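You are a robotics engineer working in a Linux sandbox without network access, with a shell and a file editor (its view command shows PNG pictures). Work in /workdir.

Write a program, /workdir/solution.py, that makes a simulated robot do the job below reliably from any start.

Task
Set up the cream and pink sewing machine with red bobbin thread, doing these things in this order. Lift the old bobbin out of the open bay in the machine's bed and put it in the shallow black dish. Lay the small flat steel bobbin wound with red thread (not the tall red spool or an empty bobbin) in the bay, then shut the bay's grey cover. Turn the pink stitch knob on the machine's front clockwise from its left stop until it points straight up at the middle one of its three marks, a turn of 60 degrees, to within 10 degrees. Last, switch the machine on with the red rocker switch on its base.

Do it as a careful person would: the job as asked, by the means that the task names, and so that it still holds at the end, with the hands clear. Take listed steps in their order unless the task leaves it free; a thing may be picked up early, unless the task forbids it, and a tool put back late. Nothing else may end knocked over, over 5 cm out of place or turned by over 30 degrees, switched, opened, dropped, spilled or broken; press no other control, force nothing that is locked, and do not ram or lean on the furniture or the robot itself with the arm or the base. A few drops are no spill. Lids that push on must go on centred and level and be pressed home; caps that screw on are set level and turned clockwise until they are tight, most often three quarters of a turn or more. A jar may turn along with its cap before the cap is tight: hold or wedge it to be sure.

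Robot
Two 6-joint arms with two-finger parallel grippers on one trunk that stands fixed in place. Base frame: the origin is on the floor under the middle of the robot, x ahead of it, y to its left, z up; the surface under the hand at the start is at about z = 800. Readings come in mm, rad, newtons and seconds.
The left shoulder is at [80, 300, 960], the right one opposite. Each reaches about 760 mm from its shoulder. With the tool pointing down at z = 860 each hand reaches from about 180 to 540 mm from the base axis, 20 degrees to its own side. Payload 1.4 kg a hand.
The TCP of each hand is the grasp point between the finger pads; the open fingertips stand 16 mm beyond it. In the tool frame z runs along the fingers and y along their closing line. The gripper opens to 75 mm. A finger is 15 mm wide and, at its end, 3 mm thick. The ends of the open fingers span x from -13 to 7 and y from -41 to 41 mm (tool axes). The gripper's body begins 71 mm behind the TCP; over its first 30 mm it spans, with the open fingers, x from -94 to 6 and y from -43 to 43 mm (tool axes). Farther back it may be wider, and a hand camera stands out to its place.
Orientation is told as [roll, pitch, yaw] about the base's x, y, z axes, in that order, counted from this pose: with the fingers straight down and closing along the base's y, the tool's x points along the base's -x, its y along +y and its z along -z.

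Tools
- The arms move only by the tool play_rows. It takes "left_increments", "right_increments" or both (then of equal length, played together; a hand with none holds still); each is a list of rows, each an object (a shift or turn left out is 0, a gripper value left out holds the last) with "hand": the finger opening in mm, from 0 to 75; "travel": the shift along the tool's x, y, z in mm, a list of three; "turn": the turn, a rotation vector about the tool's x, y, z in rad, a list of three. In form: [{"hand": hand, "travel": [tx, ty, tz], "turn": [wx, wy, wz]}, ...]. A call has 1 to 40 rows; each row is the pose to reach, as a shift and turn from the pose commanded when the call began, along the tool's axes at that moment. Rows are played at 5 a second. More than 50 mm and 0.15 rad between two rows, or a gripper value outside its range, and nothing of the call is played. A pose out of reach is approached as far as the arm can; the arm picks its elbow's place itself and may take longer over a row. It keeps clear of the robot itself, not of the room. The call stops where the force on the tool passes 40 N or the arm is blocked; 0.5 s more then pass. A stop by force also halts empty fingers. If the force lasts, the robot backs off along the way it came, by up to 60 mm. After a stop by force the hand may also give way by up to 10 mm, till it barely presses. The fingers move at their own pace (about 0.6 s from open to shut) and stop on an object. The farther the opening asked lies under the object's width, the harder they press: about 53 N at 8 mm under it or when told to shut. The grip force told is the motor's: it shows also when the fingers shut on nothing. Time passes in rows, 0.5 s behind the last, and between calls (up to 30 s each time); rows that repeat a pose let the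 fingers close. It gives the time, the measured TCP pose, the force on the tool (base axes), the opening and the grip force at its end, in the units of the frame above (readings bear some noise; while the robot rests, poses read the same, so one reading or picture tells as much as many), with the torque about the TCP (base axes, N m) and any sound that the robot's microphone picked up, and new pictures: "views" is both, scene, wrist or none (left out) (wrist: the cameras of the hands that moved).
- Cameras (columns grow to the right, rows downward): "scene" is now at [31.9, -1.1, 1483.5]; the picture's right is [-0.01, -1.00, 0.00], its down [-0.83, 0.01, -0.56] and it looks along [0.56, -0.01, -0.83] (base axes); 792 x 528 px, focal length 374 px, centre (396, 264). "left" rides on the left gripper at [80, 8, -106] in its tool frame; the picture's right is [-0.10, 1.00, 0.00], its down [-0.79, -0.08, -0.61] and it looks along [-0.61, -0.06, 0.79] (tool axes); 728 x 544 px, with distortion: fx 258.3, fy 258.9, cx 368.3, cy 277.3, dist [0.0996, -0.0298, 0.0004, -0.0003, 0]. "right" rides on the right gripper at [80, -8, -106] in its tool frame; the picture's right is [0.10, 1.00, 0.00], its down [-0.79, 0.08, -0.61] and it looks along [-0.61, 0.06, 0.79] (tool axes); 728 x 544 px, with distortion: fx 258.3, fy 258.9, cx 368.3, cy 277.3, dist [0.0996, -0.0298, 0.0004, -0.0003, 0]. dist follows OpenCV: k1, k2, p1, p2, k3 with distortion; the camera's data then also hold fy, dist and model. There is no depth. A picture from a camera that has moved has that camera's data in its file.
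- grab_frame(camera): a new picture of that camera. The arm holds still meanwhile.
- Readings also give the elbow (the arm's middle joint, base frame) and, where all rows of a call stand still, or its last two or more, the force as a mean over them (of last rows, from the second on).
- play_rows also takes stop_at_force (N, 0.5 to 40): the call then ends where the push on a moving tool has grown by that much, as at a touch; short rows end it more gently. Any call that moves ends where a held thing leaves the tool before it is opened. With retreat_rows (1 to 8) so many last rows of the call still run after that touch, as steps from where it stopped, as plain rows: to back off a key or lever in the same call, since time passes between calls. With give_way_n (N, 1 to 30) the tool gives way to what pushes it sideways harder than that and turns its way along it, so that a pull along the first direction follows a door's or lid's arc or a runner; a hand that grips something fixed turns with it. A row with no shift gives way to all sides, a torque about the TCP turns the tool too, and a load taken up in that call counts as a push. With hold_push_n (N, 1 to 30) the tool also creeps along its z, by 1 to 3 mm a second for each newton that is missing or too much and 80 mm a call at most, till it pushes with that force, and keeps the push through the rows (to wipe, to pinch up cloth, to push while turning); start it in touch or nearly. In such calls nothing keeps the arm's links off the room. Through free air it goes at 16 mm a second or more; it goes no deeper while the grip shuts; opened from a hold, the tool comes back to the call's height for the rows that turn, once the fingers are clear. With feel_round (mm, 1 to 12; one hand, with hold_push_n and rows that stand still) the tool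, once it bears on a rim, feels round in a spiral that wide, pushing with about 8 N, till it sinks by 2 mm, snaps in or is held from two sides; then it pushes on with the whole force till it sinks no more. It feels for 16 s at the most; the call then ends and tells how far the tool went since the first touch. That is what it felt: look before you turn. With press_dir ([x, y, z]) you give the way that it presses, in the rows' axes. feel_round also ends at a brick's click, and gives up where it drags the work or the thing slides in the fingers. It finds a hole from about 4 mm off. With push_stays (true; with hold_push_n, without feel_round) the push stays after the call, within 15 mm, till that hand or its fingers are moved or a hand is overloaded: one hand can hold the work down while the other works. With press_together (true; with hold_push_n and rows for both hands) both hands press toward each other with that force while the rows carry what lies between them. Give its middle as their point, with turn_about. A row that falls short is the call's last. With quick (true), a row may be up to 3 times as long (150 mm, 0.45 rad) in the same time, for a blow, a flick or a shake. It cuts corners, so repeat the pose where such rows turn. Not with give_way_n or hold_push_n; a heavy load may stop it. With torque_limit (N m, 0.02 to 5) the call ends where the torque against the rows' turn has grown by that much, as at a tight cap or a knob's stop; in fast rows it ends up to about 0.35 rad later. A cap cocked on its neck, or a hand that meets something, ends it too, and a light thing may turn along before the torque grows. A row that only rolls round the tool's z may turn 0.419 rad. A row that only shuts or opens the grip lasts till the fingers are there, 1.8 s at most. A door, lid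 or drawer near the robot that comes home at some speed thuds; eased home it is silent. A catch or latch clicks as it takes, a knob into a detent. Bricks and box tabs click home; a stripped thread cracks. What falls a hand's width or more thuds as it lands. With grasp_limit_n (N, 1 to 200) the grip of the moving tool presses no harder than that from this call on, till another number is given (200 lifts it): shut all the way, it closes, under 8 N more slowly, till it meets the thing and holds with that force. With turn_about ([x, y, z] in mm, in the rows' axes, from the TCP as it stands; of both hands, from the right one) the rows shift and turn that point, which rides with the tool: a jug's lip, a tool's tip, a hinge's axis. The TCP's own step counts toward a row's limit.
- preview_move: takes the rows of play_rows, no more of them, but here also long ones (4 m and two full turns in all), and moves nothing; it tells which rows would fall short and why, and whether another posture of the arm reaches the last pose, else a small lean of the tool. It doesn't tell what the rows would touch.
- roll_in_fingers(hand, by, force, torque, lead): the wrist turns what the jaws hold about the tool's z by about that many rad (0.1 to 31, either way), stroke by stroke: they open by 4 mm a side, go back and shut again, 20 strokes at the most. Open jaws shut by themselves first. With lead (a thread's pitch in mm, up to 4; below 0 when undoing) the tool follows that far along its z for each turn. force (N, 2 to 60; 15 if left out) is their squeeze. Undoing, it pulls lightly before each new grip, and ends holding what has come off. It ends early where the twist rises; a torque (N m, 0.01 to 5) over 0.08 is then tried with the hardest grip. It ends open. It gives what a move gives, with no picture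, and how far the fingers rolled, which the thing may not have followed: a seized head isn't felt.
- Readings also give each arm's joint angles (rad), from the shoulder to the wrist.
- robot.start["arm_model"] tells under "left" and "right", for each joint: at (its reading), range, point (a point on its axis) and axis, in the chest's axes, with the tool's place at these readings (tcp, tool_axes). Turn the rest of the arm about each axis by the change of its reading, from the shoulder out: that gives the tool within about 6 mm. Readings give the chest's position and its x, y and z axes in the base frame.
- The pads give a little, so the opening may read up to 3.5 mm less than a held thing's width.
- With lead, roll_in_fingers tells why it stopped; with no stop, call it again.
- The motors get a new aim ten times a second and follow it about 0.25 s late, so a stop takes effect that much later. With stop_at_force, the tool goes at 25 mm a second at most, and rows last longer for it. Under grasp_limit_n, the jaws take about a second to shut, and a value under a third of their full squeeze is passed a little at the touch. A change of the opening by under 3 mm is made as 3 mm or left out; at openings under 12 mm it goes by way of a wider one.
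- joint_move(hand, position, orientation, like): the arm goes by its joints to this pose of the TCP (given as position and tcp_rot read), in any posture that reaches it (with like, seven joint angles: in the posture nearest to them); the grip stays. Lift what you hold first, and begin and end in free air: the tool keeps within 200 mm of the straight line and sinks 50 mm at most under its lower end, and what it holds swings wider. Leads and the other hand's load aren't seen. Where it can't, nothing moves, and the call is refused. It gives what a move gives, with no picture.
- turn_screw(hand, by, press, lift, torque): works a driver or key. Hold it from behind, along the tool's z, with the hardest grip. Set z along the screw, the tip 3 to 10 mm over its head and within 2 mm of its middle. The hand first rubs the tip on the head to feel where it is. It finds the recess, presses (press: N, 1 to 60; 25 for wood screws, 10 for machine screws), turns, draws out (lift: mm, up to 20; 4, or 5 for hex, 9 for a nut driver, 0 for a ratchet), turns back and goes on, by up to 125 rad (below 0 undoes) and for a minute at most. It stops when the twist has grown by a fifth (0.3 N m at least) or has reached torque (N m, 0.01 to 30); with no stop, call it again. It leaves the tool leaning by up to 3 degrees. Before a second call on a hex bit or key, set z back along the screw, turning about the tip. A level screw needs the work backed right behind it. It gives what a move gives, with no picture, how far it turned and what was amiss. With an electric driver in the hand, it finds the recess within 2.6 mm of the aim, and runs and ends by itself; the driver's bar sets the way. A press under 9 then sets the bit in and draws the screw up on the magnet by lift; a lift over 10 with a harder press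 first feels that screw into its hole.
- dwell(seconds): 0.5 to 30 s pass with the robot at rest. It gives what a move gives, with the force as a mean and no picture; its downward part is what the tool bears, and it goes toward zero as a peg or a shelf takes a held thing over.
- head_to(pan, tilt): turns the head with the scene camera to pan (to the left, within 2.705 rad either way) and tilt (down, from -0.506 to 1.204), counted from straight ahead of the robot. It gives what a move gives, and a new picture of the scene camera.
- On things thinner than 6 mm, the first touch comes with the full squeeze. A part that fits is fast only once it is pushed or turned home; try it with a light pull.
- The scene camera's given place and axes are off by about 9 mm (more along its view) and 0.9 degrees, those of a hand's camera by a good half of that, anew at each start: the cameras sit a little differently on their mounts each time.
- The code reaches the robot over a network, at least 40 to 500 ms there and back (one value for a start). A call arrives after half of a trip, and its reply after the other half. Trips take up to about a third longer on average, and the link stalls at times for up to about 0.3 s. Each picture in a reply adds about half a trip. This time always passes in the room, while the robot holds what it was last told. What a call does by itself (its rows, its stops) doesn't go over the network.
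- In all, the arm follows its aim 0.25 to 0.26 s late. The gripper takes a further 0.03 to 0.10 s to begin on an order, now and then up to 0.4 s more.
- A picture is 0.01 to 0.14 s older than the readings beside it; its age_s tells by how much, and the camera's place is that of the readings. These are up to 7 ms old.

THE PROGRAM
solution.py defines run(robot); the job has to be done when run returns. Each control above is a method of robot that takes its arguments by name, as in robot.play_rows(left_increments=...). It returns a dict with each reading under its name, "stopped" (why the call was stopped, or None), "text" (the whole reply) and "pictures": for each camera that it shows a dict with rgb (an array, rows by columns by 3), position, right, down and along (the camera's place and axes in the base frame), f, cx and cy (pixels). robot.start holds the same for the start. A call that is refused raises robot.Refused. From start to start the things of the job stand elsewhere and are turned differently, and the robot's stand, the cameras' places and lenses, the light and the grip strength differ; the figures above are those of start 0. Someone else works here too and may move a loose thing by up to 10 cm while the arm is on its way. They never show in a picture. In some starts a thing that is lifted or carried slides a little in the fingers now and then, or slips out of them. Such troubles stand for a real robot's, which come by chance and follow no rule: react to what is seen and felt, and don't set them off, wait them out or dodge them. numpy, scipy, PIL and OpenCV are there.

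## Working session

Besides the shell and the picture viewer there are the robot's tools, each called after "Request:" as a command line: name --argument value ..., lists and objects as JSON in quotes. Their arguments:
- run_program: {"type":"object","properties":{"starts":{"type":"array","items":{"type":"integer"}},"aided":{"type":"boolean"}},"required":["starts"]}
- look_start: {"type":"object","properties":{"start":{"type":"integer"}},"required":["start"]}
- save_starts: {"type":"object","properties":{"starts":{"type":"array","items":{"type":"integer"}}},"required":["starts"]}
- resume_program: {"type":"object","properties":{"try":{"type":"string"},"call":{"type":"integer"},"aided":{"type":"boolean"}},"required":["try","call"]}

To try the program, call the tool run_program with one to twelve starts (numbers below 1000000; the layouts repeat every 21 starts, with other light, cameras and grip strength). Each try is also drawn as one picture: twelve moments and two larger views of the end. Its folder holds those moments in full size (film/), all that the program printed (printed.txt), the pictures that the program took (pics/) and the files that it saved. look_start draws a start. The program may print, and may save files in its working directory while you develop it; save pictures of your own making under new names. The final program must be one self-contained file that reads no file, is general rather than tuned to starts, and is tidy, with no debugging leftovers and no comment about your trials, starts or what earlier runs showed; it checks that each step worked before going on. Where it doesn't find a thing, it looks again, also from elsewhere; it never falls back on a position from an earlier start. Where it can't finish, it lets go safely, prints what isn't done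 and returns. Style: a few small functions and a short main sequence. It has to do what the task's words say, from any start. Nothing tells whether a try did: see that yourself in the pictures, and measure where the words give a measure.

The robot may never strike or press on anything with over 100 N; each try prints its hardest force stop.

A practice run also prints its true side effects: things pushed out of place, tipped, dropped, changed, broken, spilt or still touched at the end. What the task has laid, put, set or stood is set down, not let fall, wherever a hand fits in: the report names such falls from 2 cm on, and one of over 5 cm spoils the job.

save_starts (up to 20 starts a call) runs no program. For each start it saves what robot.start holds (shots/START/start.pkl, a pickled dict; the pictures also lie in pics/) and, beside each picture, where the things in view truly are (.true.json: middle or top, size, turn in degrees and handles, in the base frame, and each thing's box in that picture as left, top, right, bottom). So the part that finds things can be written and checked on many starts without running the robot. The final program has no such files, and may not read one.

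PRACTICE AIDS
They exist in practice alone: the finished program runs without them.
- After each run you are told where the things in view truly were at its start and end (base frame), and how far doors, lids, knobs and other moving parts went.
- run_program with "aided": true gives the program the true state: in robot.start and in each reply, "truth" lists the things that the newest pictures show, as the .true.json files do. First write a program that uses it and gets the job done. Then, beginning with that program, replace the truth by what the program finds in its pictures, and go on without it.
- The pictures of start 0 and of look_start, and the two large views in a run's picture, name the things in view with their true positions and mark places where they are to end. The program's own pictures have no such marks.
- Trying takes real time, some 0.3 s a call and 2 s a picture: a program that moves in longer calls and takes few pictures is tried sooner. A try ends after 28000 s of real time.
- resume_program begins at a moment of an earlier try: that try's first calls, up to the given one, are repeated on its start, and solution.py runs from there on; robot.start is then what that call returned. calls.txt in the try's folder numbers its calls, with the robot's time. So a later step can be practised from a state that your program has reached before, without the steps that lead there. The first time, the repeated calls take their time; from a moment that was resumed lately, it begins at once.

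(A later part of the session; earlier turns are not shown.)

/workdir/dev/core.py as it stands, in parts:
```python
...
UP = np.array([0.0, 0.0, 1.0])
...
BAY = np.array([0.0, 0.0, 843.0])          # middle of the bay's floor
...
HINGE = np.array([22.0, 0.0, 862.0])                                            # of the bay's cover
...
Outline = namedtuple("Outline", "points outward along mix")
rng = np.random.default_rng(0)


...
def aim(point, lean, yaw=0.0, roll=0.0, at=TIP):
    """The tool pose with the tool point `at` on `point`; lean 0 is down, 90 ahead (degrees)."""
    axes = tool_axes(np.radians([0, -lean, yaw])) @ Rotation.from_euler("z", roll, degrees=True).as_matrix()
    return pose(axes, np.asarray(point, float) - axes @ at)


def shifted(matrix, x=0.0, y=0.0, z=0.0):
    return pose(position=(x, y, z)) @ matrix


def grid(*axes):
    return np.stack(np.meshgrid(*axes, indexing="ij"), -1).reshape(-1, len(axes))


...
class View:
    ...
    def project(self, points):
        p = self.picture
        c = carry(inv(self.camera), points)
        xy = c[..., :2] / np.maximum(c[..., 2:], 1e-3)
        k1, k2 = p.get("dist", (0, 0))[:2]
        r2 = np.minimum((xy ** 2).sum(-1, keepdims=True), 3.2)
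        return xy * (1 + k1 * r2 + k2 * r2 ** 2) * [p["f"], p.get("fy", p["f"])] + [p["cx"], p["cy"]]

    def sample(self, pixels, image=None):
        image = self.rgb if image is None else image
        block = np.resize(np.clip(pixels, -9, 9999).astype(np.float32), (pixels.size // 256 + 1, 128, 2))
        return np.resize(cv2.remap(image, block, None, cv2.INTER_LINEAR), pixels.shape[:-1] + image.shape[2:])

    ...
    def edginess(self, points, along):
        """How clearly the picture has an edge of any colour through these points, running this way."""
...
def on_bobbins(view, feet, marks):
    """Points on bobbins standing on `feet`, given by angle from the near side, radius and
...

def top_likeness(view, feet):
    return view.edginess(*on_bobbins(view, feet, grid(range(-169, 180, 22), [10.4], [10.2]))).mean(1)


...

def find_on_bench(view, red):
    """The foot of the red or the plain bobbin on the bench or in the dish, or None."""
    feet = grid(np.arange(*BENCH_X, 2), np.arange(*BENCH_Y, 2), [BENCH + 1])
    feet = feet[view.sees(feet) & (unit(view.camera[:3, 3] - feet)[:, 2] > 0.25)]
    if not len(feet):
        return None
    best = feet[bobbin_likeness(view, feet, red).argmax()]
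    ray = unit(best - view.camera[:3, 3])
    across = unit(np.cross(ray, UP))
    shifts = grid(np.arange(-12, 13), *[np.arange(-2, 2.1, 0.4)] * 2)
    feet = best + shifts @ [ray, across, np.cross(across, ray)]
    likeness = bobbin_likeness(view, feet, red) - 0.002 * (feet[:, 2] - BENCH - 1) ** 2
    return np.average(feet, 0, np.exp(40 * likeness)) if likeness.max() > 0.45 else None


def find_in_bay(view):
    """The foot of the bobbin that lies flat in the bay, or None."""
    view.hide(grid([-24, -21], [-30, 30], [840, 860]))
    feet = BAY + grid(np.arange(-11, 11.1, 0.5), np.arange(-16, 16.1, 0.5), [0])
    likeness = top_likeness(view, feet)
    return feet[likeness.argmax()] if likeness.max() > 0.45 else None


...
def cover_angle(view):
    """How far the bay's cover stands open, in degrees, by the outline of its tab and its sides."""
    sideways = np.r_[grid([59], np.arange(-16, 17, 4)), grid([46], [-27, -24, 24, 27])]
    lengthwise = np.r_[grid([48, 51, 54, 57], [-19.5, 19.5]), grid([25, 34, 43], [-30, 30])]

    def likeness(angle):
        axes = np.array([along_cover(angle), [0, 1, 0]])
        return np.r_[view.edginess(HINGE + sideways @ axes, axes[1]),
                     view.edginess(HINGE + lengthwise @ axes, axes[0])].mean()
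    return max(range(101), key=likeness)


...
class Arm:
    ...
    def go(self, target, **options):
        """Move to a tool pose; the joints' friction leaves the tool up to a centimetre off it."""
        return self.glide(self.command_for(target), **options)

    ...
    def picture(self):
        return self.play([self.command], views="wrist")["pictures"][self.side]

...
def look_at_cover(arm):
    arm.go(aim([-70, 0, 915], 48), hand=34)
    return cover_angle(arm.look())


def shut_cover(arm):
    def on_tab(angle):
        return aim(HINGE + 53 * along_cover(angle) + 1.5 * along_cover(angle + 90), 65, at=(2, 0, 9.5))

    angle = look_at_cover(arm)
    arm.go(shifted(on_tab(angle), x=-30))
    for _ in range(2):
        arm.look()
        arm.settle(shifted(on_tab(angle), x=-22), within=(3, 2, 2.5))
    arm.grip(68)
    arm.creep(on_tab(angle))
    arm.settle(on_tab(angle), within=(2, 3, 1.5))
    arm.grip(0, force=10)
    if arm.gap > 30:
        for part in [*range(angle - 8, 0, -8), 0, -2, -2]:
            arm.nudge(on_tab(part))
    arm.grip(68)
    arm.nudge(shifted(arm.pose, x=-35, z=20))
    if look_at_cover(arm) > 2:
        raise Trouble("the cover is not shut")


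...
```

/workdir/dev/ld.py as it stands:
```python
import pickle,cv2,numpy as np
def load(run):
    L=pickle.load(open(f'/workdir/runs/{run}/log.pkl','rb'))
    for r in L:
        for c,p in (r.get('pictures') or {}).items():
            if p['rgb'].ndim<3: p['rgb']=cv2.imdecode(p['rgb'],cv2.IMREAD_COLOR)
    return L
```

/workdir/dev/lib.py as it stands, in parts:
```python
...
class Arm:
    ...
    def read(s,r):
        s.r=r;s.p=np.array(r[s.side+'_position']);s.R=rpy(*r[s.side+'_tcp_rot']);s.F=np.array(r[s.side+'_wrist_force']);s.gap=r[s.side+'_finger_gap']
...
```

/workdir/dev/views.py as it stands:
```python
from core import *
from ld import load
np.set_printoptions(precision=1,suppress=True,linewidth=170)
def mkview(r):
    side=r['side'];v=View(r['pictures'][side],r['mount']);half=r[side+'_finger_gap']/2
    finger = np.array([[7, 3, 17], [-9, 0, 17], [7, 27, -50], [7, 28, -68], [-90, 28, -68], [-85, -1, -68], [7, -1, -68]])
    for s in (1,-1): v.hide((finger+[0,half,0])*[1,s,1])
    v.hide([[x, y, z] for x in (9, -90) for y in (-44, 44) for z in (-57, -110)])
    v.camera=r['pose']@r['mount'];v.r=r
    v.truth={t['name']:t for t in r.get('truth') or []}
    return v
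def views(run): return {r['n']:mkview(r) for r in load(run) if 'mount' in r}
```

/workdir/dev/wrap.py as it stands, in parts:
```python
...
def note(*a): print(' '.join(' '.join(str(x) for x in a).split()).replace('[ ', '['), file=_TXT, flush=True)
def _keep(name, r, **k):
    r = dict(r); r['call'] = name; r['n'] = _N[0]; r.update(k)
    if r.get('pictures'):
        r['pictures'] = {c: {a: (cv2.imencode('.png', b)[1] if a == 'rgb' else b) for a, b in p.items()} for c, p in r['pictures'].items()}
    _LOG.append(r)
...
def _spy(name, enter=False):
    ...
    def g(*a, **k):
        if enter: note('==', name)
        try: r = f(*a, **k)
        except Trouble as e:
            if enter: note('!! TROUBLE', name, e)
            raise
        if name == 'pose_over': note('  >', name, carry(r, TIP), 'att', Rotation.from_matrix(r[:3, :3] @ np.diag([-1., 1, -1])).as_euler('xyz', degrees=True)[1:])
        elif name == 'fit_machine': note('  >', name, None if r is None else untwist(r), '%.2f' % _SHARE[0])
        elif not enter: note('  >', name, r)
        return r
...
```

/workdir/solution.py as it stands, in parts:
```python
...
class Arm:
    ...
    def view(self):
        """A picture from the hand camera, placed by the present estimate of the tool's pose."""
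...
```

```bash
cd /workdir/dev; python - <<'E'
s=open('core.py').read()
a=s.index("def top_likeness"); b=s.index("def find_on_bench")
s=s[:a]+'''def all_of(*parts):
    """A score that is high only where each part of an outline shows."""
    means = np.array([part.mean(-1) for part in parts])
    return (means.mean(0) + means.min(0)) / 2


def top_rim(view, feet):
    return np.split(view.edginess(*on_bobbins(view, feet, grid(np.arange(-34, 315, 22.5), [10.4], [10.2]))), 4, 1)


def bobbin_likeness(view, feet, red):
    """How well a red or a plain bobbin on each of these feet explains the picture."""
    near, left, far, right = top_rim(view, feet)
    bottom = view.edginess(*on_bobbins(view, feet, grid(range(-60, 61, 20), [9.2], [0.3])))
    sides = view.edginess(on_bobbins(view, feet, grid([-87, 87], [9], [1.5, 3, 4.5, 6]))[0], UP)
    colours = view.sample(view.project(on_bobbins(view, feet, grid([-40, 0, 40], [9], [1, 3, 5, 26]))[0]))
    reddish = (colours @ [1, -2, 1] > 0.2 * colours.sum(2) + 3).reshape(-1, 3, 4).mean(1)
    band, above = reddish[:, :3].max(1), reddish[:, 3]
    return all_of(near, np.c_[left, far, right], bottom, *np.split(sides, 2, 1)) - np.maximum(abs(band - red), above) / 2


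'''+s[b:]
s=s.replace("    likeness = top_likeness(view, feet)\n","    likeness = all_of(*top_rim(view, feet)[1:])\n")
s=s.replace('''        return np.r_[view.edginess(HINGE + sideways @ axes, axes[1]),
                     view.edginess(HINGE + lengthwise @ axes, axes[0])].mean()
''','''        return all_of(view.edginess(HINGE + end @ axes, axes[1]), view.edginess(HINGE + shoulders @ axes, axes[1]),
                      view.edginess(HINGE + sides @ axes, axes[0]))
''')
a=s.index("    sideways = np.r_"); b=s.index("    def likeness(angle)")
s=s[:a]+'''    end, shoulders = grid([59], range(-16, 17, 4)), grid([46], [-27, -24, 24, 27])
    sides = grid([48, 51, 54, 57], [-19.5, 19.5])

'''+s[b:]
s=s.replace("arm.go(aim([-70, 0, 915], 48), hand=34)","arm.go(aim([-50, 0, 945], 48), hand=50)")
s=s.replace("    arm.go(shifted(on_tab(angle), x=-30))","    arm.go(shifted(on_tab(angle), x=-30), hand=34)")
s=s.replace("    return np.average(feet, 0, np.exp(40 * likeness)) if","    SC.append(likeness.max())\n    return np.average(feet, 0, np.exp(40 * likeness)) if")
s=s.replace("    return feet[likeness.argmax()] if","    SC.append(likeness.max())\n    return feet[likeness.argmax()] if")
s=s.replace("    return max(range(101), key=likeness)","    SC.append(max(map(likeness, range(101))))\n    return max(range(101), key=likeness)")
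s=s.replace("rng = np.random","SC = []\nrng = np.random")
open('core.py','w').write(s)
w=open('wrap.py').read()
w=w.replace("elif not enter: note('  >', name, r)","elif not enter: note('  >', name, r, '%.2f' % SC.pop() if SC else '')")
open('wrap.py','w').write(w)
E
cat > t11.py <<'E'
from views import *
import sys
for run in sys.argv[1:]:
  V=views(run);o=None
  for n,v in V.items():
    if o is None: o=np.array(v.truth['fitted bobbin']['centre'])*[1,1,0]
    if v.r['side']!='left': continue
    tr=lambda k:np.array(v.truth[k]['centre'])-o-[0,0,5.75] if k in v.truth else 0
    def e(f,b):
        SC.clear();a=f();return f"{None if a is None else np.round(a-b,1)} {SC[0] if SC else 0:.2f}"
    print(run[:3],n,v.camera[:3,3].astype(int),'red',e(lambda:find_on_bench(v,True),tr('red bobbin')),'old',e(lambda:find_on_bench(v,False),tr('fitted bobbin')),'cov',e(lambda:cover_angle(v),v.truth.get('bobbin cover',{}).get('now',0)),'bay',e(lambda:find_in_bay(v),BAY))
E
python t11.py 007_start0 006_start0 | sed 's/  */ /g'; cat core.py wrap.py > ../solution.py
```

```text
007 7 [-268 24 975] red [-0. 0.1 -1.3] 0.61 old None 0.24 cov -79.0 0.39 bay [ 2.5 -0.5 0. ] 0.53
007 14 [-173 4 913] red None -0.42 old None 0.08 cov -88.0 0.45 bay None 0.36
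007 23 [-144 8 896] red None -0.47 old None 0.03 cov -91.0 0.34 bay None 0.25
007 37 [-144 7 868] red None 0.14 old None 0.15 cov -66.0 0.10 bay None 0.00
007 39 [-145 6 865] red None 0.36 old None 0.10 cov -99.0 0.04 bay None 0.00
007 46 [-146 6 902] red None -0.45 old None 0.05 cov -89.0 0.33 bay None 0.05
007 50 [-342 -169 905] red [ 1.6 2. -1.2] 0.71 old None 0.16 cov -93.0 0.85 bay None 0.10
007 57 [-337 -165 851] red None -0.20 old None 0.30 cov -90.0 0.13 bay None 0.08
007 60 [-341 -159 885] red [-3.1 -2.2 0.2] 0.69 old [ 2.1 -1.4 -2.5] 0.59 cov -97.0 0.92 bay None 0.10
007 63 [-215 52 924] red [-0.6 0.7 -0.4] 0.46 old None 0.24 cov -89.0 0.34 bay None 0.03
007 65 [-208 48 884] red None 0.39 old None 0.08 cov -97.0 0.13 bay None 0.00
007 72 [-212 51 845] red [-1.8 -0.6 -0.9] 0.51 old None 0.16 cov -100.0 0.00 bay None 0.00
007 74 [-212 49 843] red [-0. -0.2 -1.3] 0.55 old None 0.14 cov -100.0 0.00 bay None 0.00
007 76 [-216 51 911] red None 0.41 old None 0.13 cov -92.0 0.28 bay None 0.02
007 78 [-195 7 921] red [ 1.7 0.9 -2.5] 0.51 old None 0.12 cov -85.0 0.40 bay None 0.09
007 80 [-141 4 896] red None -0.46 old None 0.04 cov -91.0 0.32 bay None 0.04
007 95 [-144 9 866] red [ 2.9 2.7 -2.6] 0.58 old None 0.11 cov -98.0 0.27 bay None 0.00
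007 103 [-141 8 903] red None -0.47 old None 0.03 cov -88.0 0.33 bay None 0.07
007 105 [-149 9 894] red None 0.00 old None 0.00 cov -39.0 0.36 bay None 0.06
007 114 [-132 3 898] red None 0.00 old None 0.00 cov -1.0 0.88 bay None 0.10
007 119 [-109 8 897] red None 0.00 old None 0.00 cov -2.0 0.67 bay None 0.15
007 121 [-109 8 898] red None 0.00 old None 0.00 cov -2.0 0.49 bay None 0.15
007 127 [-156 3 885] red None -0.59 old None -0.09 cov 1.0 0.57 bay None 0.00
007 129 [-164 8 880] red None -0.45 old None 0.05 cov -1.0 0.65 bay None 0.00
007 136 [-175 4 851] red [ 3.3 3.5 -1.4] 0.62 old None 0.13 cov -1.9 0.07 bay None 0.00
007 139 [-208 0 927] red None 0.41 old None 0.11 cov -1.9 0.74 bay None 0.05
006 7 [-267 24 976] red None 0.27 old None 0.23 cov -78.0 0.32 bay [1.5 0. 0. ] 0.53
006 9 [-161 4 927] red None -0.43 old None 0.07 cov -83.0 0.45 bay [ 0.5 -0.5 0. ] 0.70
006 20 [-141 6 911] red None -0.47 old None 0.03 cov -86.0 0.27 bay [2. 0. 0.] 0.57
006 29 [-151 12 904] red None -0.24 old None 0.15 cov -94.0 0.20 bay None 0.37
006 36 [-138 6 888] red None -0.45 old None 0.05 cov -100.0 0.12 bay None 0.09
006 38 [-136 5 893] red None -0.46 old None 0.04 cov -89.0 0.26 bay None 0.07
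006 43 [-138 6 906] red None -0.46 old None 0.04 cov -87.0 0.32 bay None 0.38
006 45 [-333 39 932] red [-0.7 0.3 -0.8] 0.62 old None 0.31 cov -98.0 0.10 bay None 0.00
006 47 [-457 -127 899] red None -0.32 old None 0.18 cov -95.0 0.79 bay None 0.00
006 52 [-343 -163 849] red None -0.25 old None 0.25 cov -91.0 0.16 bay None 0.11
006 55 [-448 -128 915] red [-5.2 -1.7 0.1] 0.63 old None 0.27 cov -99.0 0.69 bay None 0.00
```

```bash
cd /workdir/dev; cat > t12.py <<'E'
from views import *
from scipy.optimize import minimize
o=np.array([640,40,0]);D=[]
for run,ns in (('007_start0',[7,63,65,76,78,139,95,60]),('006_start0',[7,45])):
    V=views(run)
    for n in ns:
        nm='fitted bobbin' if n==60 else 'red bobbin'
        D.append((V[n],np.array(V[n].truth[nm]['centre'])-o-[0,0,6.],n))
def parts(v,F,p):
    r,h,r2,h2,r3,h3,r4=p
    near=v.edginess(*on_bobbins(v,F,grid(np.arange(-45,46,15),[r],[h])))
    far=v.edginess(*on_bobbins(v,F,grid(np.arange(68,300,22.5),[r2],[h2])))
    bot=v.edginess(*on_bobbins(v,F,grid(range(-60,61,20),[r3],[h3])))
    sd=v.edginess(on_bobbins(v,F,grid([-87,87],[r4],[2,3.5,5,6.5]))[0],UP)
    return near,far,bot,*np.split(sd,2,1)
sh=grid(np.arange(-1.5,1.6,.5),np.arange(-1,1.1,.5),np.arange(-2,2.1,.5))
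def cost(p): return -np.mean([all_of(*parts(v,f+sh,[p[0],p[1],10.5,11.5,p[2],p[3],p[4]])).max() for v,f,n in D])
r=min((minimize(cost,np.array([10,10,9.3,1,9.3])+rng.normal(size=5)*.4,method='Nelder-Mead',options=dict(maxfev=150,initial_simplex=None)) for _ in range(3)),key=lambda r:r.fun);p=r.x;print(np.round(p,2).tolist(),r.fun)
ims=[]
for v,f,n in D:
    P=parts(v,f+sh,[p[0],p[1],10.5,11.5,p[2],p[3],p[4]]);i=all_of(*P).argmax();F=(f+sh[i])[None]
    col=v.sample(v.project(on_bobbins(v,F,grid([-40,0,40],[9],[1,3,5,7,26]))[0]))[0]
    print(n,sh[i],[round(float(x[i].mean()),2) for x in P],np.round((col@[1,-2,1]/col.sum(1)).reshape(3,5).mean(0),2).tolist())
    pts=np.vstack([on_bobbins(v,F,m)[0][0] for m in(grid(np.arange(-45,46,15),[p[0]],[p[1]]),grid(np.arange(68,300,22.5),[10.5],[11.5]),grid(range(-60,61,20),[p[2]],[p[3]]),grid([-87,87],[p[4]],[2,3.5,5,6.5]))])
    px=v.project(pts);x0,y0=np.clip(px.mean(0).astype(int)-30,0,[668,484]);a=cv2.resize(v.picture['rgb'][y0:y0+60,x0:x0+60,::-1],None,fx=5,fy=5,interpolation=cv2.INTER_CUBIC)
    for q in px: cv2.circle(a,tuple(((q-[x0,y0]+.5)*5).astype(int).tolist()),1,(255,255,0),-1)
    ims.append(a[::-1,::-1])
cv2.imwrite('a.png',np.vstack([np.hstack(ims[:5]),np.hstack(ims[5:])]))
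E
python t12.py
```

```text
[8.94, 10.82, 6.85, 1.02, 8.42] -0.649774896735586
7 [-1.5  0.  -1. ] [0.92, 0.66, 0.84, 0.54, 0.61] [0.01, 0.12, 0.27, 0.28, -0.02]
63 [-1.   0.5 -1.5] [0.94, 0.49, 0.64, 0.42, 0.66] [-0.0, 0.2, 0.27, 0.29, -0.02]
65 [-1.5  0.  -2. ] [0.95, 0.81, 0.8, 0.7, 0.75] [0.01, 0.15, 0.35, 0.36, -0.02]
76 [-1.5 -0.5 -2. ] [0.91, 0.76, 0.77, 0.81, 0.49] [-0.01, 0.08, 0.26, 0.31, -0.02]
78 [-1.5 -1.  -1.5] [0.91, 0.65, 0.75, 0.63, 0.64] [-0.0, 0.14, 0.3, 0.34, -0.02]
139 [-1.  -0.5 -2. ] [0.93, 0.68, 0.76, 0.77, 0.66] [-0.0, 0.14, 0.31, 0.33, -0.02]
95 [-1.  -1.  -1.5] [0.98, 0.68, 0.7, 0.57, 0.59] [-0.01, 0.27, 0.37, 0.35, -0.02]
60 [-1.5 -0.5 -1.5] [0.86, 0.98, 0.52, 0.51, 0.54] [-0.03, -0.03, -0.01, -0.02, 0.1]
7 [-1.5  0.5 -1.5] [0.92, 0.52, 0.76, 0.78, 0.57] [0.0, 0.05, 0.24, 0.29, -0.02]
45 [-1.5  0.  -1.5] [0.96, 0.7, 0.84, 0.85, 0.68] [0.01, 0.13, 0.29, 0.33, -0.03]
```

View /workdir/dev/a.png

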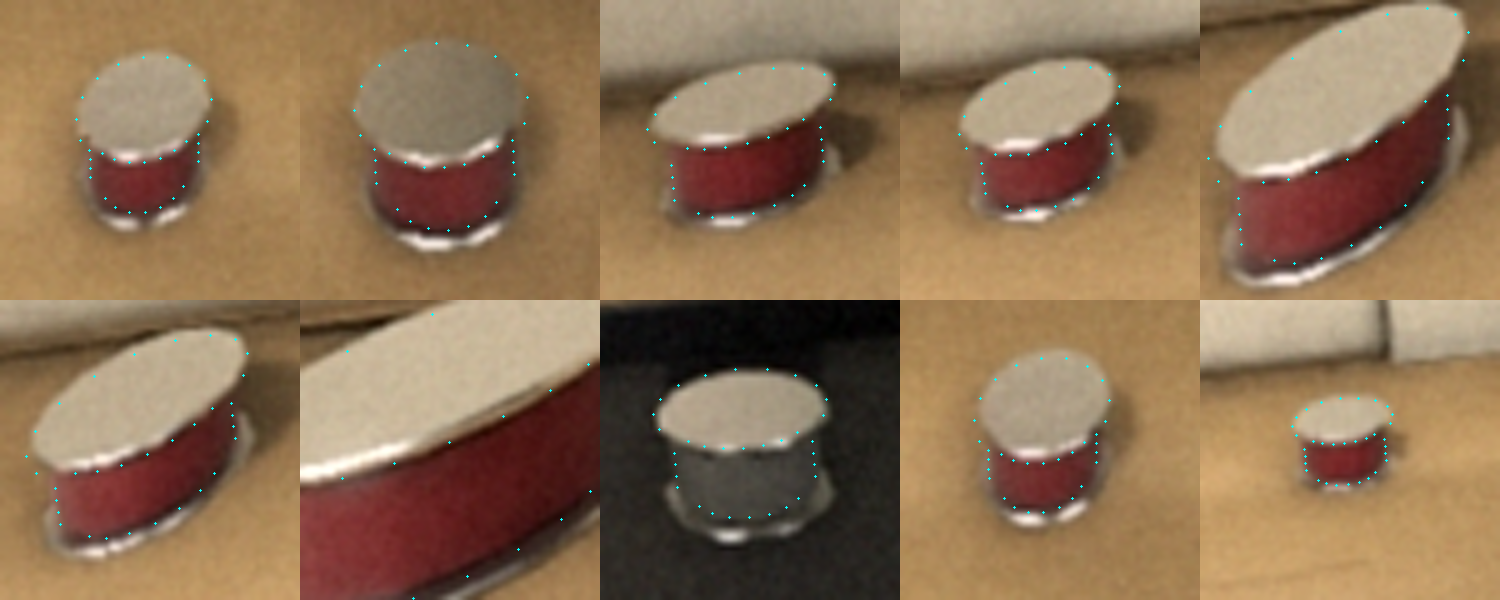

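```bash
cd /workdir; wc -l dev/core.py dev/wrap.py; sed -n 1,420p dev/core.py
```

```text
  731 dev/core.py
   61 dev/wrap.py
  792 total
"""Fit the red bobbin to the sewing machine, set the stitch knob and switch on.

All places are in mm in the machine's frame: the origin lies on the floor under the middle
of the bobbin bay, x points into the machine's front, y to the left, z up. The arms read
their poses too roughly for this job, so before each fine move the hand camera finds the
true pose from the machine's outlines, and the move is steered by that.
"""
from collections import namedtuple

import cv2
import numpy as np
from numpy.linalg import inv, norm
from scipy.ndimage import gaussian_filter1d
from scipy.spatial.transform import Rotation

UP = np.array([0.0, 0.0, 1.0])
BENCH = 800.0
BENCH_X, BENCH_Y = (-290, -33), (-330, 330)  # the part of it in front of the machine
DISH_FLOOR = 804.0
BAY = np.array([0.0, 0.0, 843.0])          # middle of the bay's floor
TIP = np.array([6.5, 0.0, 16.0])           # tool frame: the fingertips' corner next to the camera

# Mixes of red, green and blue that are higher inside an outline than outside it.
PINK, GREEN, CREAM = (1, -1, 0), (-1, 1, 0), (0, -.3, 1.3)
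PALE, GREY, LIGHT = (.9, -.2, 0), (-1, .3, 0), (.33, .33, .33)

# The machine's parts as rounded boxes: x, y and z spans, rounding, colour, and how many
# points to follow on the left, right, top and bottom outline.
PARTS = [
    ((35, 40), (87.5, 116.9), (977, 1002.3), 1, GREEN, (4, 4, 4, 4)),           # sew key
    ((38.8, 147), (66, 140.5), (939.4, 1095.2), 21.5, PINK, (10, 0, 4, 5)),     # head
    ((30, 160), (-210.8, -90.5), (865, 1005), 21, PALE, (8, 10, 0, 0)),         # pillar
    ((30, 160), (-210.8, -125), (865, 1101), 21, PALE, (0, 0, 4, 0)),           # its top
    ((41, 105), (-98, 78), (1010, 1091), 28, PALE, (0, 0, 6, 0)),               # arm
    ((45.4, 45.4), (-45, 25.4), (1018.6, 1044.7), 0, GREY, (3, 3, 5, 5)),       # display
    ((-32.8, -25), (-188.6, -172.2), (813.5, 841.8), 1, PINK, (4, 4, 3, 3)),    # rocker
    ((-25.3, 195), (30, 200.8), (801, 855), 9, CREAM, (5, 0, 0, 10)),           # base, left
    ((-25.3, 195), (-210.7, -30), (801, 855), 9, CREAM, (0, 5, 0, 10)),         # base, right
    ((-24, -24), (-29.7, 29.7), (799.7, 838.5), 0, CREAM, (0, 0, 8, 8)),        # block under the bay
    ((-24, -24), (-29.7, 29.7), (799.7, 838.5), 0, LIGHT, (6, 6, 0, 0)),
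]
KNOB, KNOB_RADIUS = np.array([22.0, -150.3, 989.8]), 19.7                       # its disc's face
HINGE = np.array([22.0, 0.0, 862.0])                                            # of the bay's cover
ROCKER = np.array([-33.0, -180.4, 838.0])                                       # its "on" half

# Corners of a shut finger (tool frame): three on its outer edge, three on its far edge.
FINGER = np.array([[5.3, 3.5, 11.5], [6.6, 6.66, -12.4], [7.7, 18.8, -44.3],
                   [6.5, 0.64, 18.5], [-7.7, -0.22, 15.7], [-44.4, 1.54, -26.9]])

FINGER_HULL = np.array([[7, 3, 17], [-9, 0, 17], [7, 27, -50], [7, 28, -68], [-90, 28, -68], [-85, -1, -68], [7, -1, -68]])

Outline = namedtuple("Outline", "points outward along mix")
SC = []
rng = np.random.default_rng(0)


class Trouble(Exception):
    """A try at a step has gone wrong."""


# ---------------------------------------------------------------- geometry

def unit(v):
    return v / norm(v, axis=-1, keepdims=True)


def pose(rotation=np.eye(3), position=(0, 0, 0)):
    result = np.eye(4)
    result[:3, :3], result[:3, 3] = rotation, position
    return result


def twist(x):
    """The pose of a shift x[:3] and a rotation vector x[3:]."""
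    return pose(Rotation.from_rotvec(x[3:]).as_matrix(), x[:3])


def untwist(matrix):
    return np.r_[matrix[:3, 3], Rotation.from_matrix(matrix[:3, :3]).as_rotvec()]


def carry(matrix, points):
    return np.asarray(points, float) @ matrix[:3, :3].T + matrix[:3, 3]


def tool_axes(roll_pitch_yaw):
    return Rotation.from_euler("xyz", roll_pitch_yaw).as_matrix() @ np.diag([-1.0, 1.0, -1.0])


def aim(point, lean, yaw=0.0, roll=0.0, at=TIP):
    """The tool pose with the tool point `at` on `point`; lean 0 is down, 90 ahead (degrees)."""
    axes = tool_axes(np.radians([0, -lean, yaw])) @ Rotation.from_euler("z", roll, degrees=True).as_matrix()
    return pose(axes, np.asarray(point, float) - axes @ at)


def shifted(matrix, x=0.0, y=0.0, z=0.0):
    return pose(position=(x, y, z)) @ matrix


def grid(*axes):
    return np.stack(np.meshgrid(*axes, indexing="ij"), -1).reshape(-1, len(axes))


def camera_pose(picture):
    axes = np.array([picture["right"], picture["down"], picture["along"]]).T
    return pose(Rotation.from_matrix(axes).as_matrix(), picture["position"])


# ---------------------------------------------------------------- seeing

class View:
    """A picture, its camera's pose, and the pixels that the hand leaves free."""

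    def __init__(self, picture, camera):
        self.picture, self.camera = picture, camera
        self.rgb = picture["rgb"].astype(np.float32)
        self.free = np.zeros(self.rgb.shape[:2], np.uint8)
        self.free[4:-4, 4:-4] = 1
        shades = np.log(cv2.GaussianBlur(self.rgb, None, 0.6) + 25)
        self.slopes = [cv2.Sobel(shades, -1, *axis, scale=1 / 8) for axis in ((1, 0), (0, 1))]

    def project(self, points):
        p = self.picture
        c = carry(inv(self.camera), points)
        xy = c[..., :2] / np.maximum(c[..., 2:], 1e-3)
        k1, k2 = p.get("dist", (0, 0))[:2]
        r2 = np.minimum((xy ** 2).sum(-1, keepdims=True), 3.2)
        return xy * (1 + k1 * r2 + k2 * r2 ** 2) * [p["f"], p.get("fy", p["f"])] + [p["cx"], p["cy"]]

    def sample(self, pixels, image=None):
        image = self.rgb if image is None else image
        block = np.resize(np.clip(pixels, -9, 9999).astype(np.float32), (pixels.size // 256 + 1, 128, 2))
        return np.resize(cv2.remap(image, block, None, cv2.INTER_LINEAR), pixels.shape[:-1] + image.shape[2:])

    def sees(self, points):
        return self.sample(self.project(points), self.free) > 0

    def hide(self, corners):
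        """Mark the convex body with these corners as blocking the view."""
        hull = cv2.convexHull(self.project(corners).astype(np.int32))
        cv2.fillConvexPoly(self.free, hull, 0)
        cv2.polylines(self.free, [hull], True, 0, 7)

    def edginess(self, points, along):
        """How clearly the picture has an edge of any colour through these points, running this way."""
        pixels = self.project(points)
        way = unit(self.project(points + along) - pixels + 1e-9)[..., None]
        gx, gy = (self.sample(pixels, slope) for slope in self.slopes)
        across = ((gx * way[..., 1, :] - gy * way[..., 0, :]) ** 2).sum(-1)
        lengthwise = ((gx * way[..., 0, :] + gy * way[..., 1, :]) ** 2).sum(-1)
        return (across - lengthwise) / (across + lengthwise + 0.06 ** 2) * self.sample(pixels, self.free)

    def find_edges(self, outline, reach):
        """For each outline point: the nearest edge's pixel, the way across it, and if there is one."""
        pixels = self.project(outline.points)
        along = unit(self.project(outline.points + outline.along) - pixels + 1e-9)
        across = along[:, ::-1] * [-1, 1]
        across *= np.sign(((self.project(outline.points + outline.outward) - pixels) * across).sum(1))[:, None]
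        steps = np.arange(-reach - 2, reach + 2.1, 0.5)
        lines = pixels[:, None] + steps[:, None] * across[:, None]
        colours = sum(self.sample(lines + side * along[:, None]) for side in (-1.5, 0, 1.5)) / 3
        fall = -2 * gaussian_filter1d((colours * outline.mix[:, None]).sum(2), 1.6, axis=1, order=1)
        fall /= colours.mean((1, 2))[:, None] + 10
        best = (fall * np.exp(-0.35 * (steps / reach) ** 2))[:, 4:-4].argmax(1) + 4
        n = np.arange(len(best))
        for _ in range(2):
            best += np.sign(fall[n, best + 1] - fall[n, best - 1]).astype(int) * (
                np.maximum(fall[n, best + 1], fall[n, best - 1]) > fall[n, best])
        before, peak, after = fall[n, best - 1], fall[n, best], fall[n, best + 1]
        found = (peak >= np.maximum(before, after)) & (peak > 0.015) & self.sees(outline.points)
        shift = steps[best] + found * 0.25 * (before - after) / np.minimum(before - 2 * peak + after, -1e-9)
        return pixels + shift[:, None] * across, across, found


def fit_camera(view, outline_from, before, after, spread, wide=20, tries=1):
    """Find x so that a camera at before @ twist(x) @ after sees the outline where the picture
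    has it; x is expected within `spread`. Returns x and the share of the outline that fits."""
    def misses(x, edges, across, found):
        view.camera = before @ twist(x * spread) @ after
        return ((view.project(outline.points) - edges) * across).sum(1) * found

    best = (np.zeros(6), 0.0)
    for attempt in range(tries):
        x = rng.normal(size=6) * (attempt > 0)
        for reach in [r for r in (20, 14, 10, 7, 5, 4, 3, 2, 2) if r <= wide]:
            view.camera = before @ twist(x * spread) @ after
            outline = outline_from(view.camera[:3, 3])
            edges = view.find_edges(outline, reach)
            miss = misses(x, *edges)
            slope = np.stack([(misses(x + d, *edges) - miss) * 100 for d in np.eye(6) / 100], 1)
            step, scale = np.zeros(6), max(reach / 4, 0.5)
            for slack in (4, 2, 1, 1):
                weight = (scale * (1 + ((miss + slope @ step) / (scale * slack)) ** 2)) ** -2
                step = -np.linalg.solve(slope.T * weight @ slope + np.eye(6), slope.T * weight @ miss + x)
            x = x + step
        share = ((abs(misses(x, *edges)) < 1) & edges[2]).sum() / max(view.sees(outline.points).sum(), 45)
        best = max(best, (x, share), key=lambda result: result[1])
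        if share > 0.8:
            break
    view.camera = before @ twist(best[0] * spread) @ after
    return best[0] * spread, best[1]


def machine_profile():
    """Rows of y, z, outward y and z, front x, back x, rounding and colour mix."""
    rows = []
    for xs, ys, zs, rounding, mix, counts in PARTS:
        for (axis, sign), count in zip([(0, 1), (0, -1), (1, 1), (1, -1)], counts):
            low, high = (zs, ys)[axis]
            for t in np.linspace(low + rounding + 4, high - rounding - 4, count):
                place, outward = [t, t], [0, 0]
                place[axis], outward[axis] = (ys, zs)[axis][sign > 0], sign
                rows.append([*place, *outward, *xs, rounding, *mix])
    for angle in np.radians(np.arange(0, 360, 20)):
        outward = np.array([np.cos(angle), np.sin(angle)])
        rows.append([*(KNOB[1:] + KNOB_RADIUS * outward), *outward, KNOB[0], 30, 1, *PINK])
    return np.array(rows, float)


def machine_outline(eye, profile=machine_profile()):
    """The machine's outline as seen from `eye`."""
    outward = np.c_[np.zeros(len(profile)), profile[:, 2:4]]
    along = np.cross(outward, [1, 0, 0])
    front, back, rounding = profile[:, 4:7].T
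    side_shows = ((eye[1:] - profile[:, :2]) * profile[:, 2:4]).sum(1) > 0
    core = np.c_[np.where(side_shows, back - rounding, front + rounding), profile[:, :2]]
    core -= rounding[:, None] * outward
    grazing = unit(np.cross(along, core - eye))
    grazing *= np.sign((grazing * outward).sum(1))[:, None]
    return Outline(core + rounding[:, None] * grazing, grazing, along, profile[:, 7:])


def finger_outline(gap):
    """The open fingers' outline in the tool frame."""
    rows = []
    for side in (1, -1):
        corners = (FINGER + [0, gap / 2, 0]) * [1, side, 1]
        for a, b, count, outward in [(1, 0, 8, side), (2, 1, 10, side), (4, 5, 10, -side)]:
            edge = corners[b] - corners[a]
            rows += [[corners[a] + t * edge, [0, outward, 0], unit(edge)] for t in np.linspace(.15, .85, count)]
        rows += [[(corners[0] + corners[3]) / 2, [1, 0, 1], [0, 1, 0]]] * 2
    points, outward, along = np.array(rows, float).transpose(1, 0, 2)
    return Outline(points, outward, along, -np.tile(LIGHT, (len(rows), 1)))


def fit_machine(view):
    """Fit the machine in a head camera view, starting from the blobs that may be its pink head.
    Puts the view in the machine's frame and returns that frame, or None."""
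    camera, head = view.camera, np.array([70.0, 103.0, 1040.0])
    places, colours = top_view(view, (300, 950), (-500, 700), head[2])
    red, green, blue = np.moveaxis(colours / (colours.sum(2, keepdims=True) + 10), 2, 0)
    count, labels = cv2.connectedComponents(np.uint8((red - green > 0.15) & (blue - green > 0.02)))
    best = (0.0, camera)
    for blob in sorted((labels == i for i in range(1, count)), key=np.sum)[:-4:-1]:
        for yaw in (0, 0.25, -0.25):
            if best[0] < 0.6:
                guess = twist(np.r_[places[blob].mean(0), 0, 0, yaw])
                _, share = fit_camera(view, machine_outline, pose(position=head), inv(guess) @ camera,
                                      np.array([15, 15, 8, .015, .015, .07]), tries=8)
                best = max(best, (share, view.camera), key=lambda result: result[0])
    share, view.camera = best
    bay = camera @ inv(view.camera) @ pose(position=BAY)
    return twist(np.r_[bay[:2, 3], 0, 0, 0, untwist(bay)[5]]) if share > 0.45 else None


def top_view(view, x_span, y_span, z):
    """The picture laid on a level plane in cells of 3 mm: their places and colours."""
    xs, ys = np.arange(*x_span, 3.0), np.arange(*y_span, 3.0)
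    places = grid(xs, ys, [z]).reshape(len(xs), len(ys), 3)
    return places, view.sample(view.project(places))


def find_dish(view):
    """The middle of the widest black patch on the bench, or None."""
    places, colours = top_view(view, BENCH_X, BENCH_Y, BENCH + 7)
    seen, light = view.sees(places), colours.max(2)
    black = np.uint8(seen & (light < 0.5 * np.median(light[seen])))
    black = cv2.morphologyEx(np.pad(black, 9), cv2.MORPH_CLOSE, np.ones((11, 11), np.uint8))
    depth = 3 * cv2.distanceTransform(black, cv2.DIST_L2, 5)[9:-9, 9:-9]
    if depth.max() < 30:
        return None
    return np.r_[places[depth > depth.max() - 6].mean(0)[:2], DISH_FLOOR]


def on_bobbins(view, feet, marks):
    """Points on bobbins standing on `feet`, given by angle from the near side, radius and
    height, and the way round the bobbin at each."""
    angle, radius, height = marks.T
    to_eye = view.camera[:3, 3] - feet
    angle = np.arctan2(to_eye[:, 1], to_eye[:, 0])[:, None] + np.radians(angle)
    outward = np.dstack([np.cos(angle), np.sin(angle), 0 * angle])
    return feet[:, None] + outward * radius[:, None] + UP * height[:, None], np.cross(UP, outward)


def all_of(*parts):
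    """A score that is high only where each part of an outline shows."""
    means = np.array([part.mean(-1) for part in parts])
    return (means.mean(0) + means.min(0)) / 2


def top_rim(view, feet):
    return np.split(view.edginess(*on_bobbins(view, feet, grid(np.arange(-34, 315, 22.5), [10.4], [10.2]))), 4, 1)


def bobbin_likeness(view, feet, red):
    """How well a red or a plain bobbin on each of these feet explains the picture."""
    near, left, far, right = top_rim(view, feet)
    bottom = view.edginess(*on_bobbins(view, feet, grid(range(-60, 61, 20), [9.2], [0.3])))
    sides = view.edginess(on_bobbins(view, feet, grid([-87, 87], [9], [1.5, 3, 4.5, 6]))[0], UP)
    colours = view.sample(view.project(on_bobbins(view, feet, grid([-40, 0, 40], [9], [1, 3, 5, 26]))[0]))
    reddish = (colours @ [1, -2, 1] > 0.2 * colours.sum(2) + 3).reshape(-1, 3, 4).mean(1)
    band, above = reddish[:, :3].max(1), reddish[:, 3]
    return all_of(near, np.c_[left, far, right], bottom, *np.split(sides, 2, 1)) - np.maximum(abs(band - red), above) / 2


def find_on_bench(view, red):
    """The foot of the red or the plain bobbin on the bench or in the dish, or None."""
    feet = grid(np.arange(*BENCH_X, 2), np.arange(*BENCH_Y, 2), [BENCH + 1])
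    feet = feet[view.sees(feet) & (unit(view.camera[:3, 3] - feet)[:, 2] > 0.25)]
    if not len(feet):
        return None
    best = feet[bobbin_likeness(view, feet, red).argmax()]
    ray = unit(best - view.camera[:3, 3])
    across = unit(np.cross(ray, UP))
    shifts = grid(np.arange(-12, 13), *[np.arange(-2, 2.1, 0.4)] * 2)
    feet = best + shifts @ [ray, across, np.cross(across, ray)]
    likeness = bobbin_likeness(view, feet, red) - 0.002 * (feet[:, 2] - BENCH - 1) ** 2
    SC.append(likeness.max())
    return np.average(feet, 0, np.exp(40 * likeness)) if likeness.max() > 0.45 else None


def find_in_bay(view):
    """The foot of the bobbin that lies flat in the bay, or None."""
    view.hide(grid([-24, -21], [-30, 30], [840, 860]))
    feet = BAY + grid(np.arange(-11, 11.1, 0.5), np.arange(-16, 16.1, 0.5), [0])
    likeness = all_of(*top_rim(view, feet)[1:])
    SC.append(likeness.max())
    return feet[likeness.argmax()] if likeness.max() > 0.45 else None


def along_cover(angle):
    return np.array([-np.cos(np.radians(angle)), 0, np.sin(np.radians(angle))])


def cover_angle(view):
    """How far the bay's cover stands open, in degrees, by the outline of its tab and its sides."""
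    end, shoulders = grid([59], range(-16, 17, 4)), grid([46], [-27, -24, 24, 27])
    sides = grid([48, 51, 54, 57], [-19.5, 19.5])

    def likeness(angle):
        axes = np.array([along_cover(angle), [0, 1, 0]])
        return all_of(view.edginess(HINGE + end @ axes, axes[1]), view.edginess(HINGE + shoulders @ axes, axes[1]),
                      view.edginess(HINGE + sides @ axes, axes[0]))
    SC.append(max(map(likeness, range(101))))
    return max(range(101), key=likeness)


def knob_angle(view):
    """Where the white line on the knob's ridge points, in degrees clockwise from straight up."""
    def contrast(angle):
        axes = Rotation.from_euler("x", angle, degrees=True).as_matrix()
        points = KNOB + grid([-12], [-2.4, 0, 2.4], range(7, 17)) @ axes.T
        left, middle, right = view.sample(view.project(points))[:, 1].reshape(3, -1)
        return (middle - np.maximum(left, right)).mean()
    return max(range(-70, 71), key=contrast)


def display_lit(view):
    points = grid([45.4], range(-25, 6), range(1023, 1041))
    light = view.sample(view.project(points)).sum(1)
    return view.sees(points).all() and np.percentile(light, 4) < 0.65 * np.median(light)


# ---------------------------------------------------------------- moving

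class Arm:
    """One arm, moved by true tool poses in the machine's frame."""

    def __init__(self, robot, side):
        self.robot, self.side = robot, side
        self.home = np.eye(4)                  # the machine's frame in the base frame
        self.error = np.eye(4)                 # the true tool pose in the frame of the read one
        self.located = self.holding = False
        self.take(robot.start)
        self.command = self.read
        self.mount = inv(self.read) @ camera_pose(robot.start["pictures"][side])

    def take(self, reply):
        self.read = pose(tool_axes(reply[self.side + "_tcp_rot"]), reply[self.side + "_position"])
        self.gap = reply[self.side + "_finger_gap"]

    @property
    def pose(self):
        return inv(self.home) @ self.read @ self.error

    @property
    def tip(self):
        return carry(self.pose, TIP)

    def command_for(self, target):
        return self.home @ target @ inv(self.error)

    def rows(self, commands, **hand):
        shifts = [untwist(inv(self.command) @ command) for command in commands]
        return {self.side + "_increments": [{"travel": x[:3].tolist(), "turn": x[3:].tolist(), **hand} for x in shifts]}

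    def reaches(self, targets):
        return "short" not in self.robot.preview_move(**self.rows(map(self.command_for, targets)))["text"]

    def play(self, commands, hand=None, **options):
        reply = self.robot.play_rows(**self.rows(commands, **({} if hand is None else {"hand": hand})), **options)
        self.take(reply)
        self.command = self.read if reply["stopped"] or "out of reach" in reply["text"] else commands[-1]
        if self.holding and self.gap < 9:
            self.holding = False
            raise Trouble("the bobbin slipped out of the fingers")
        return reply

    def glide(self, command, **options):
        """Go straight to a commanded pose, easing in and out."""
```

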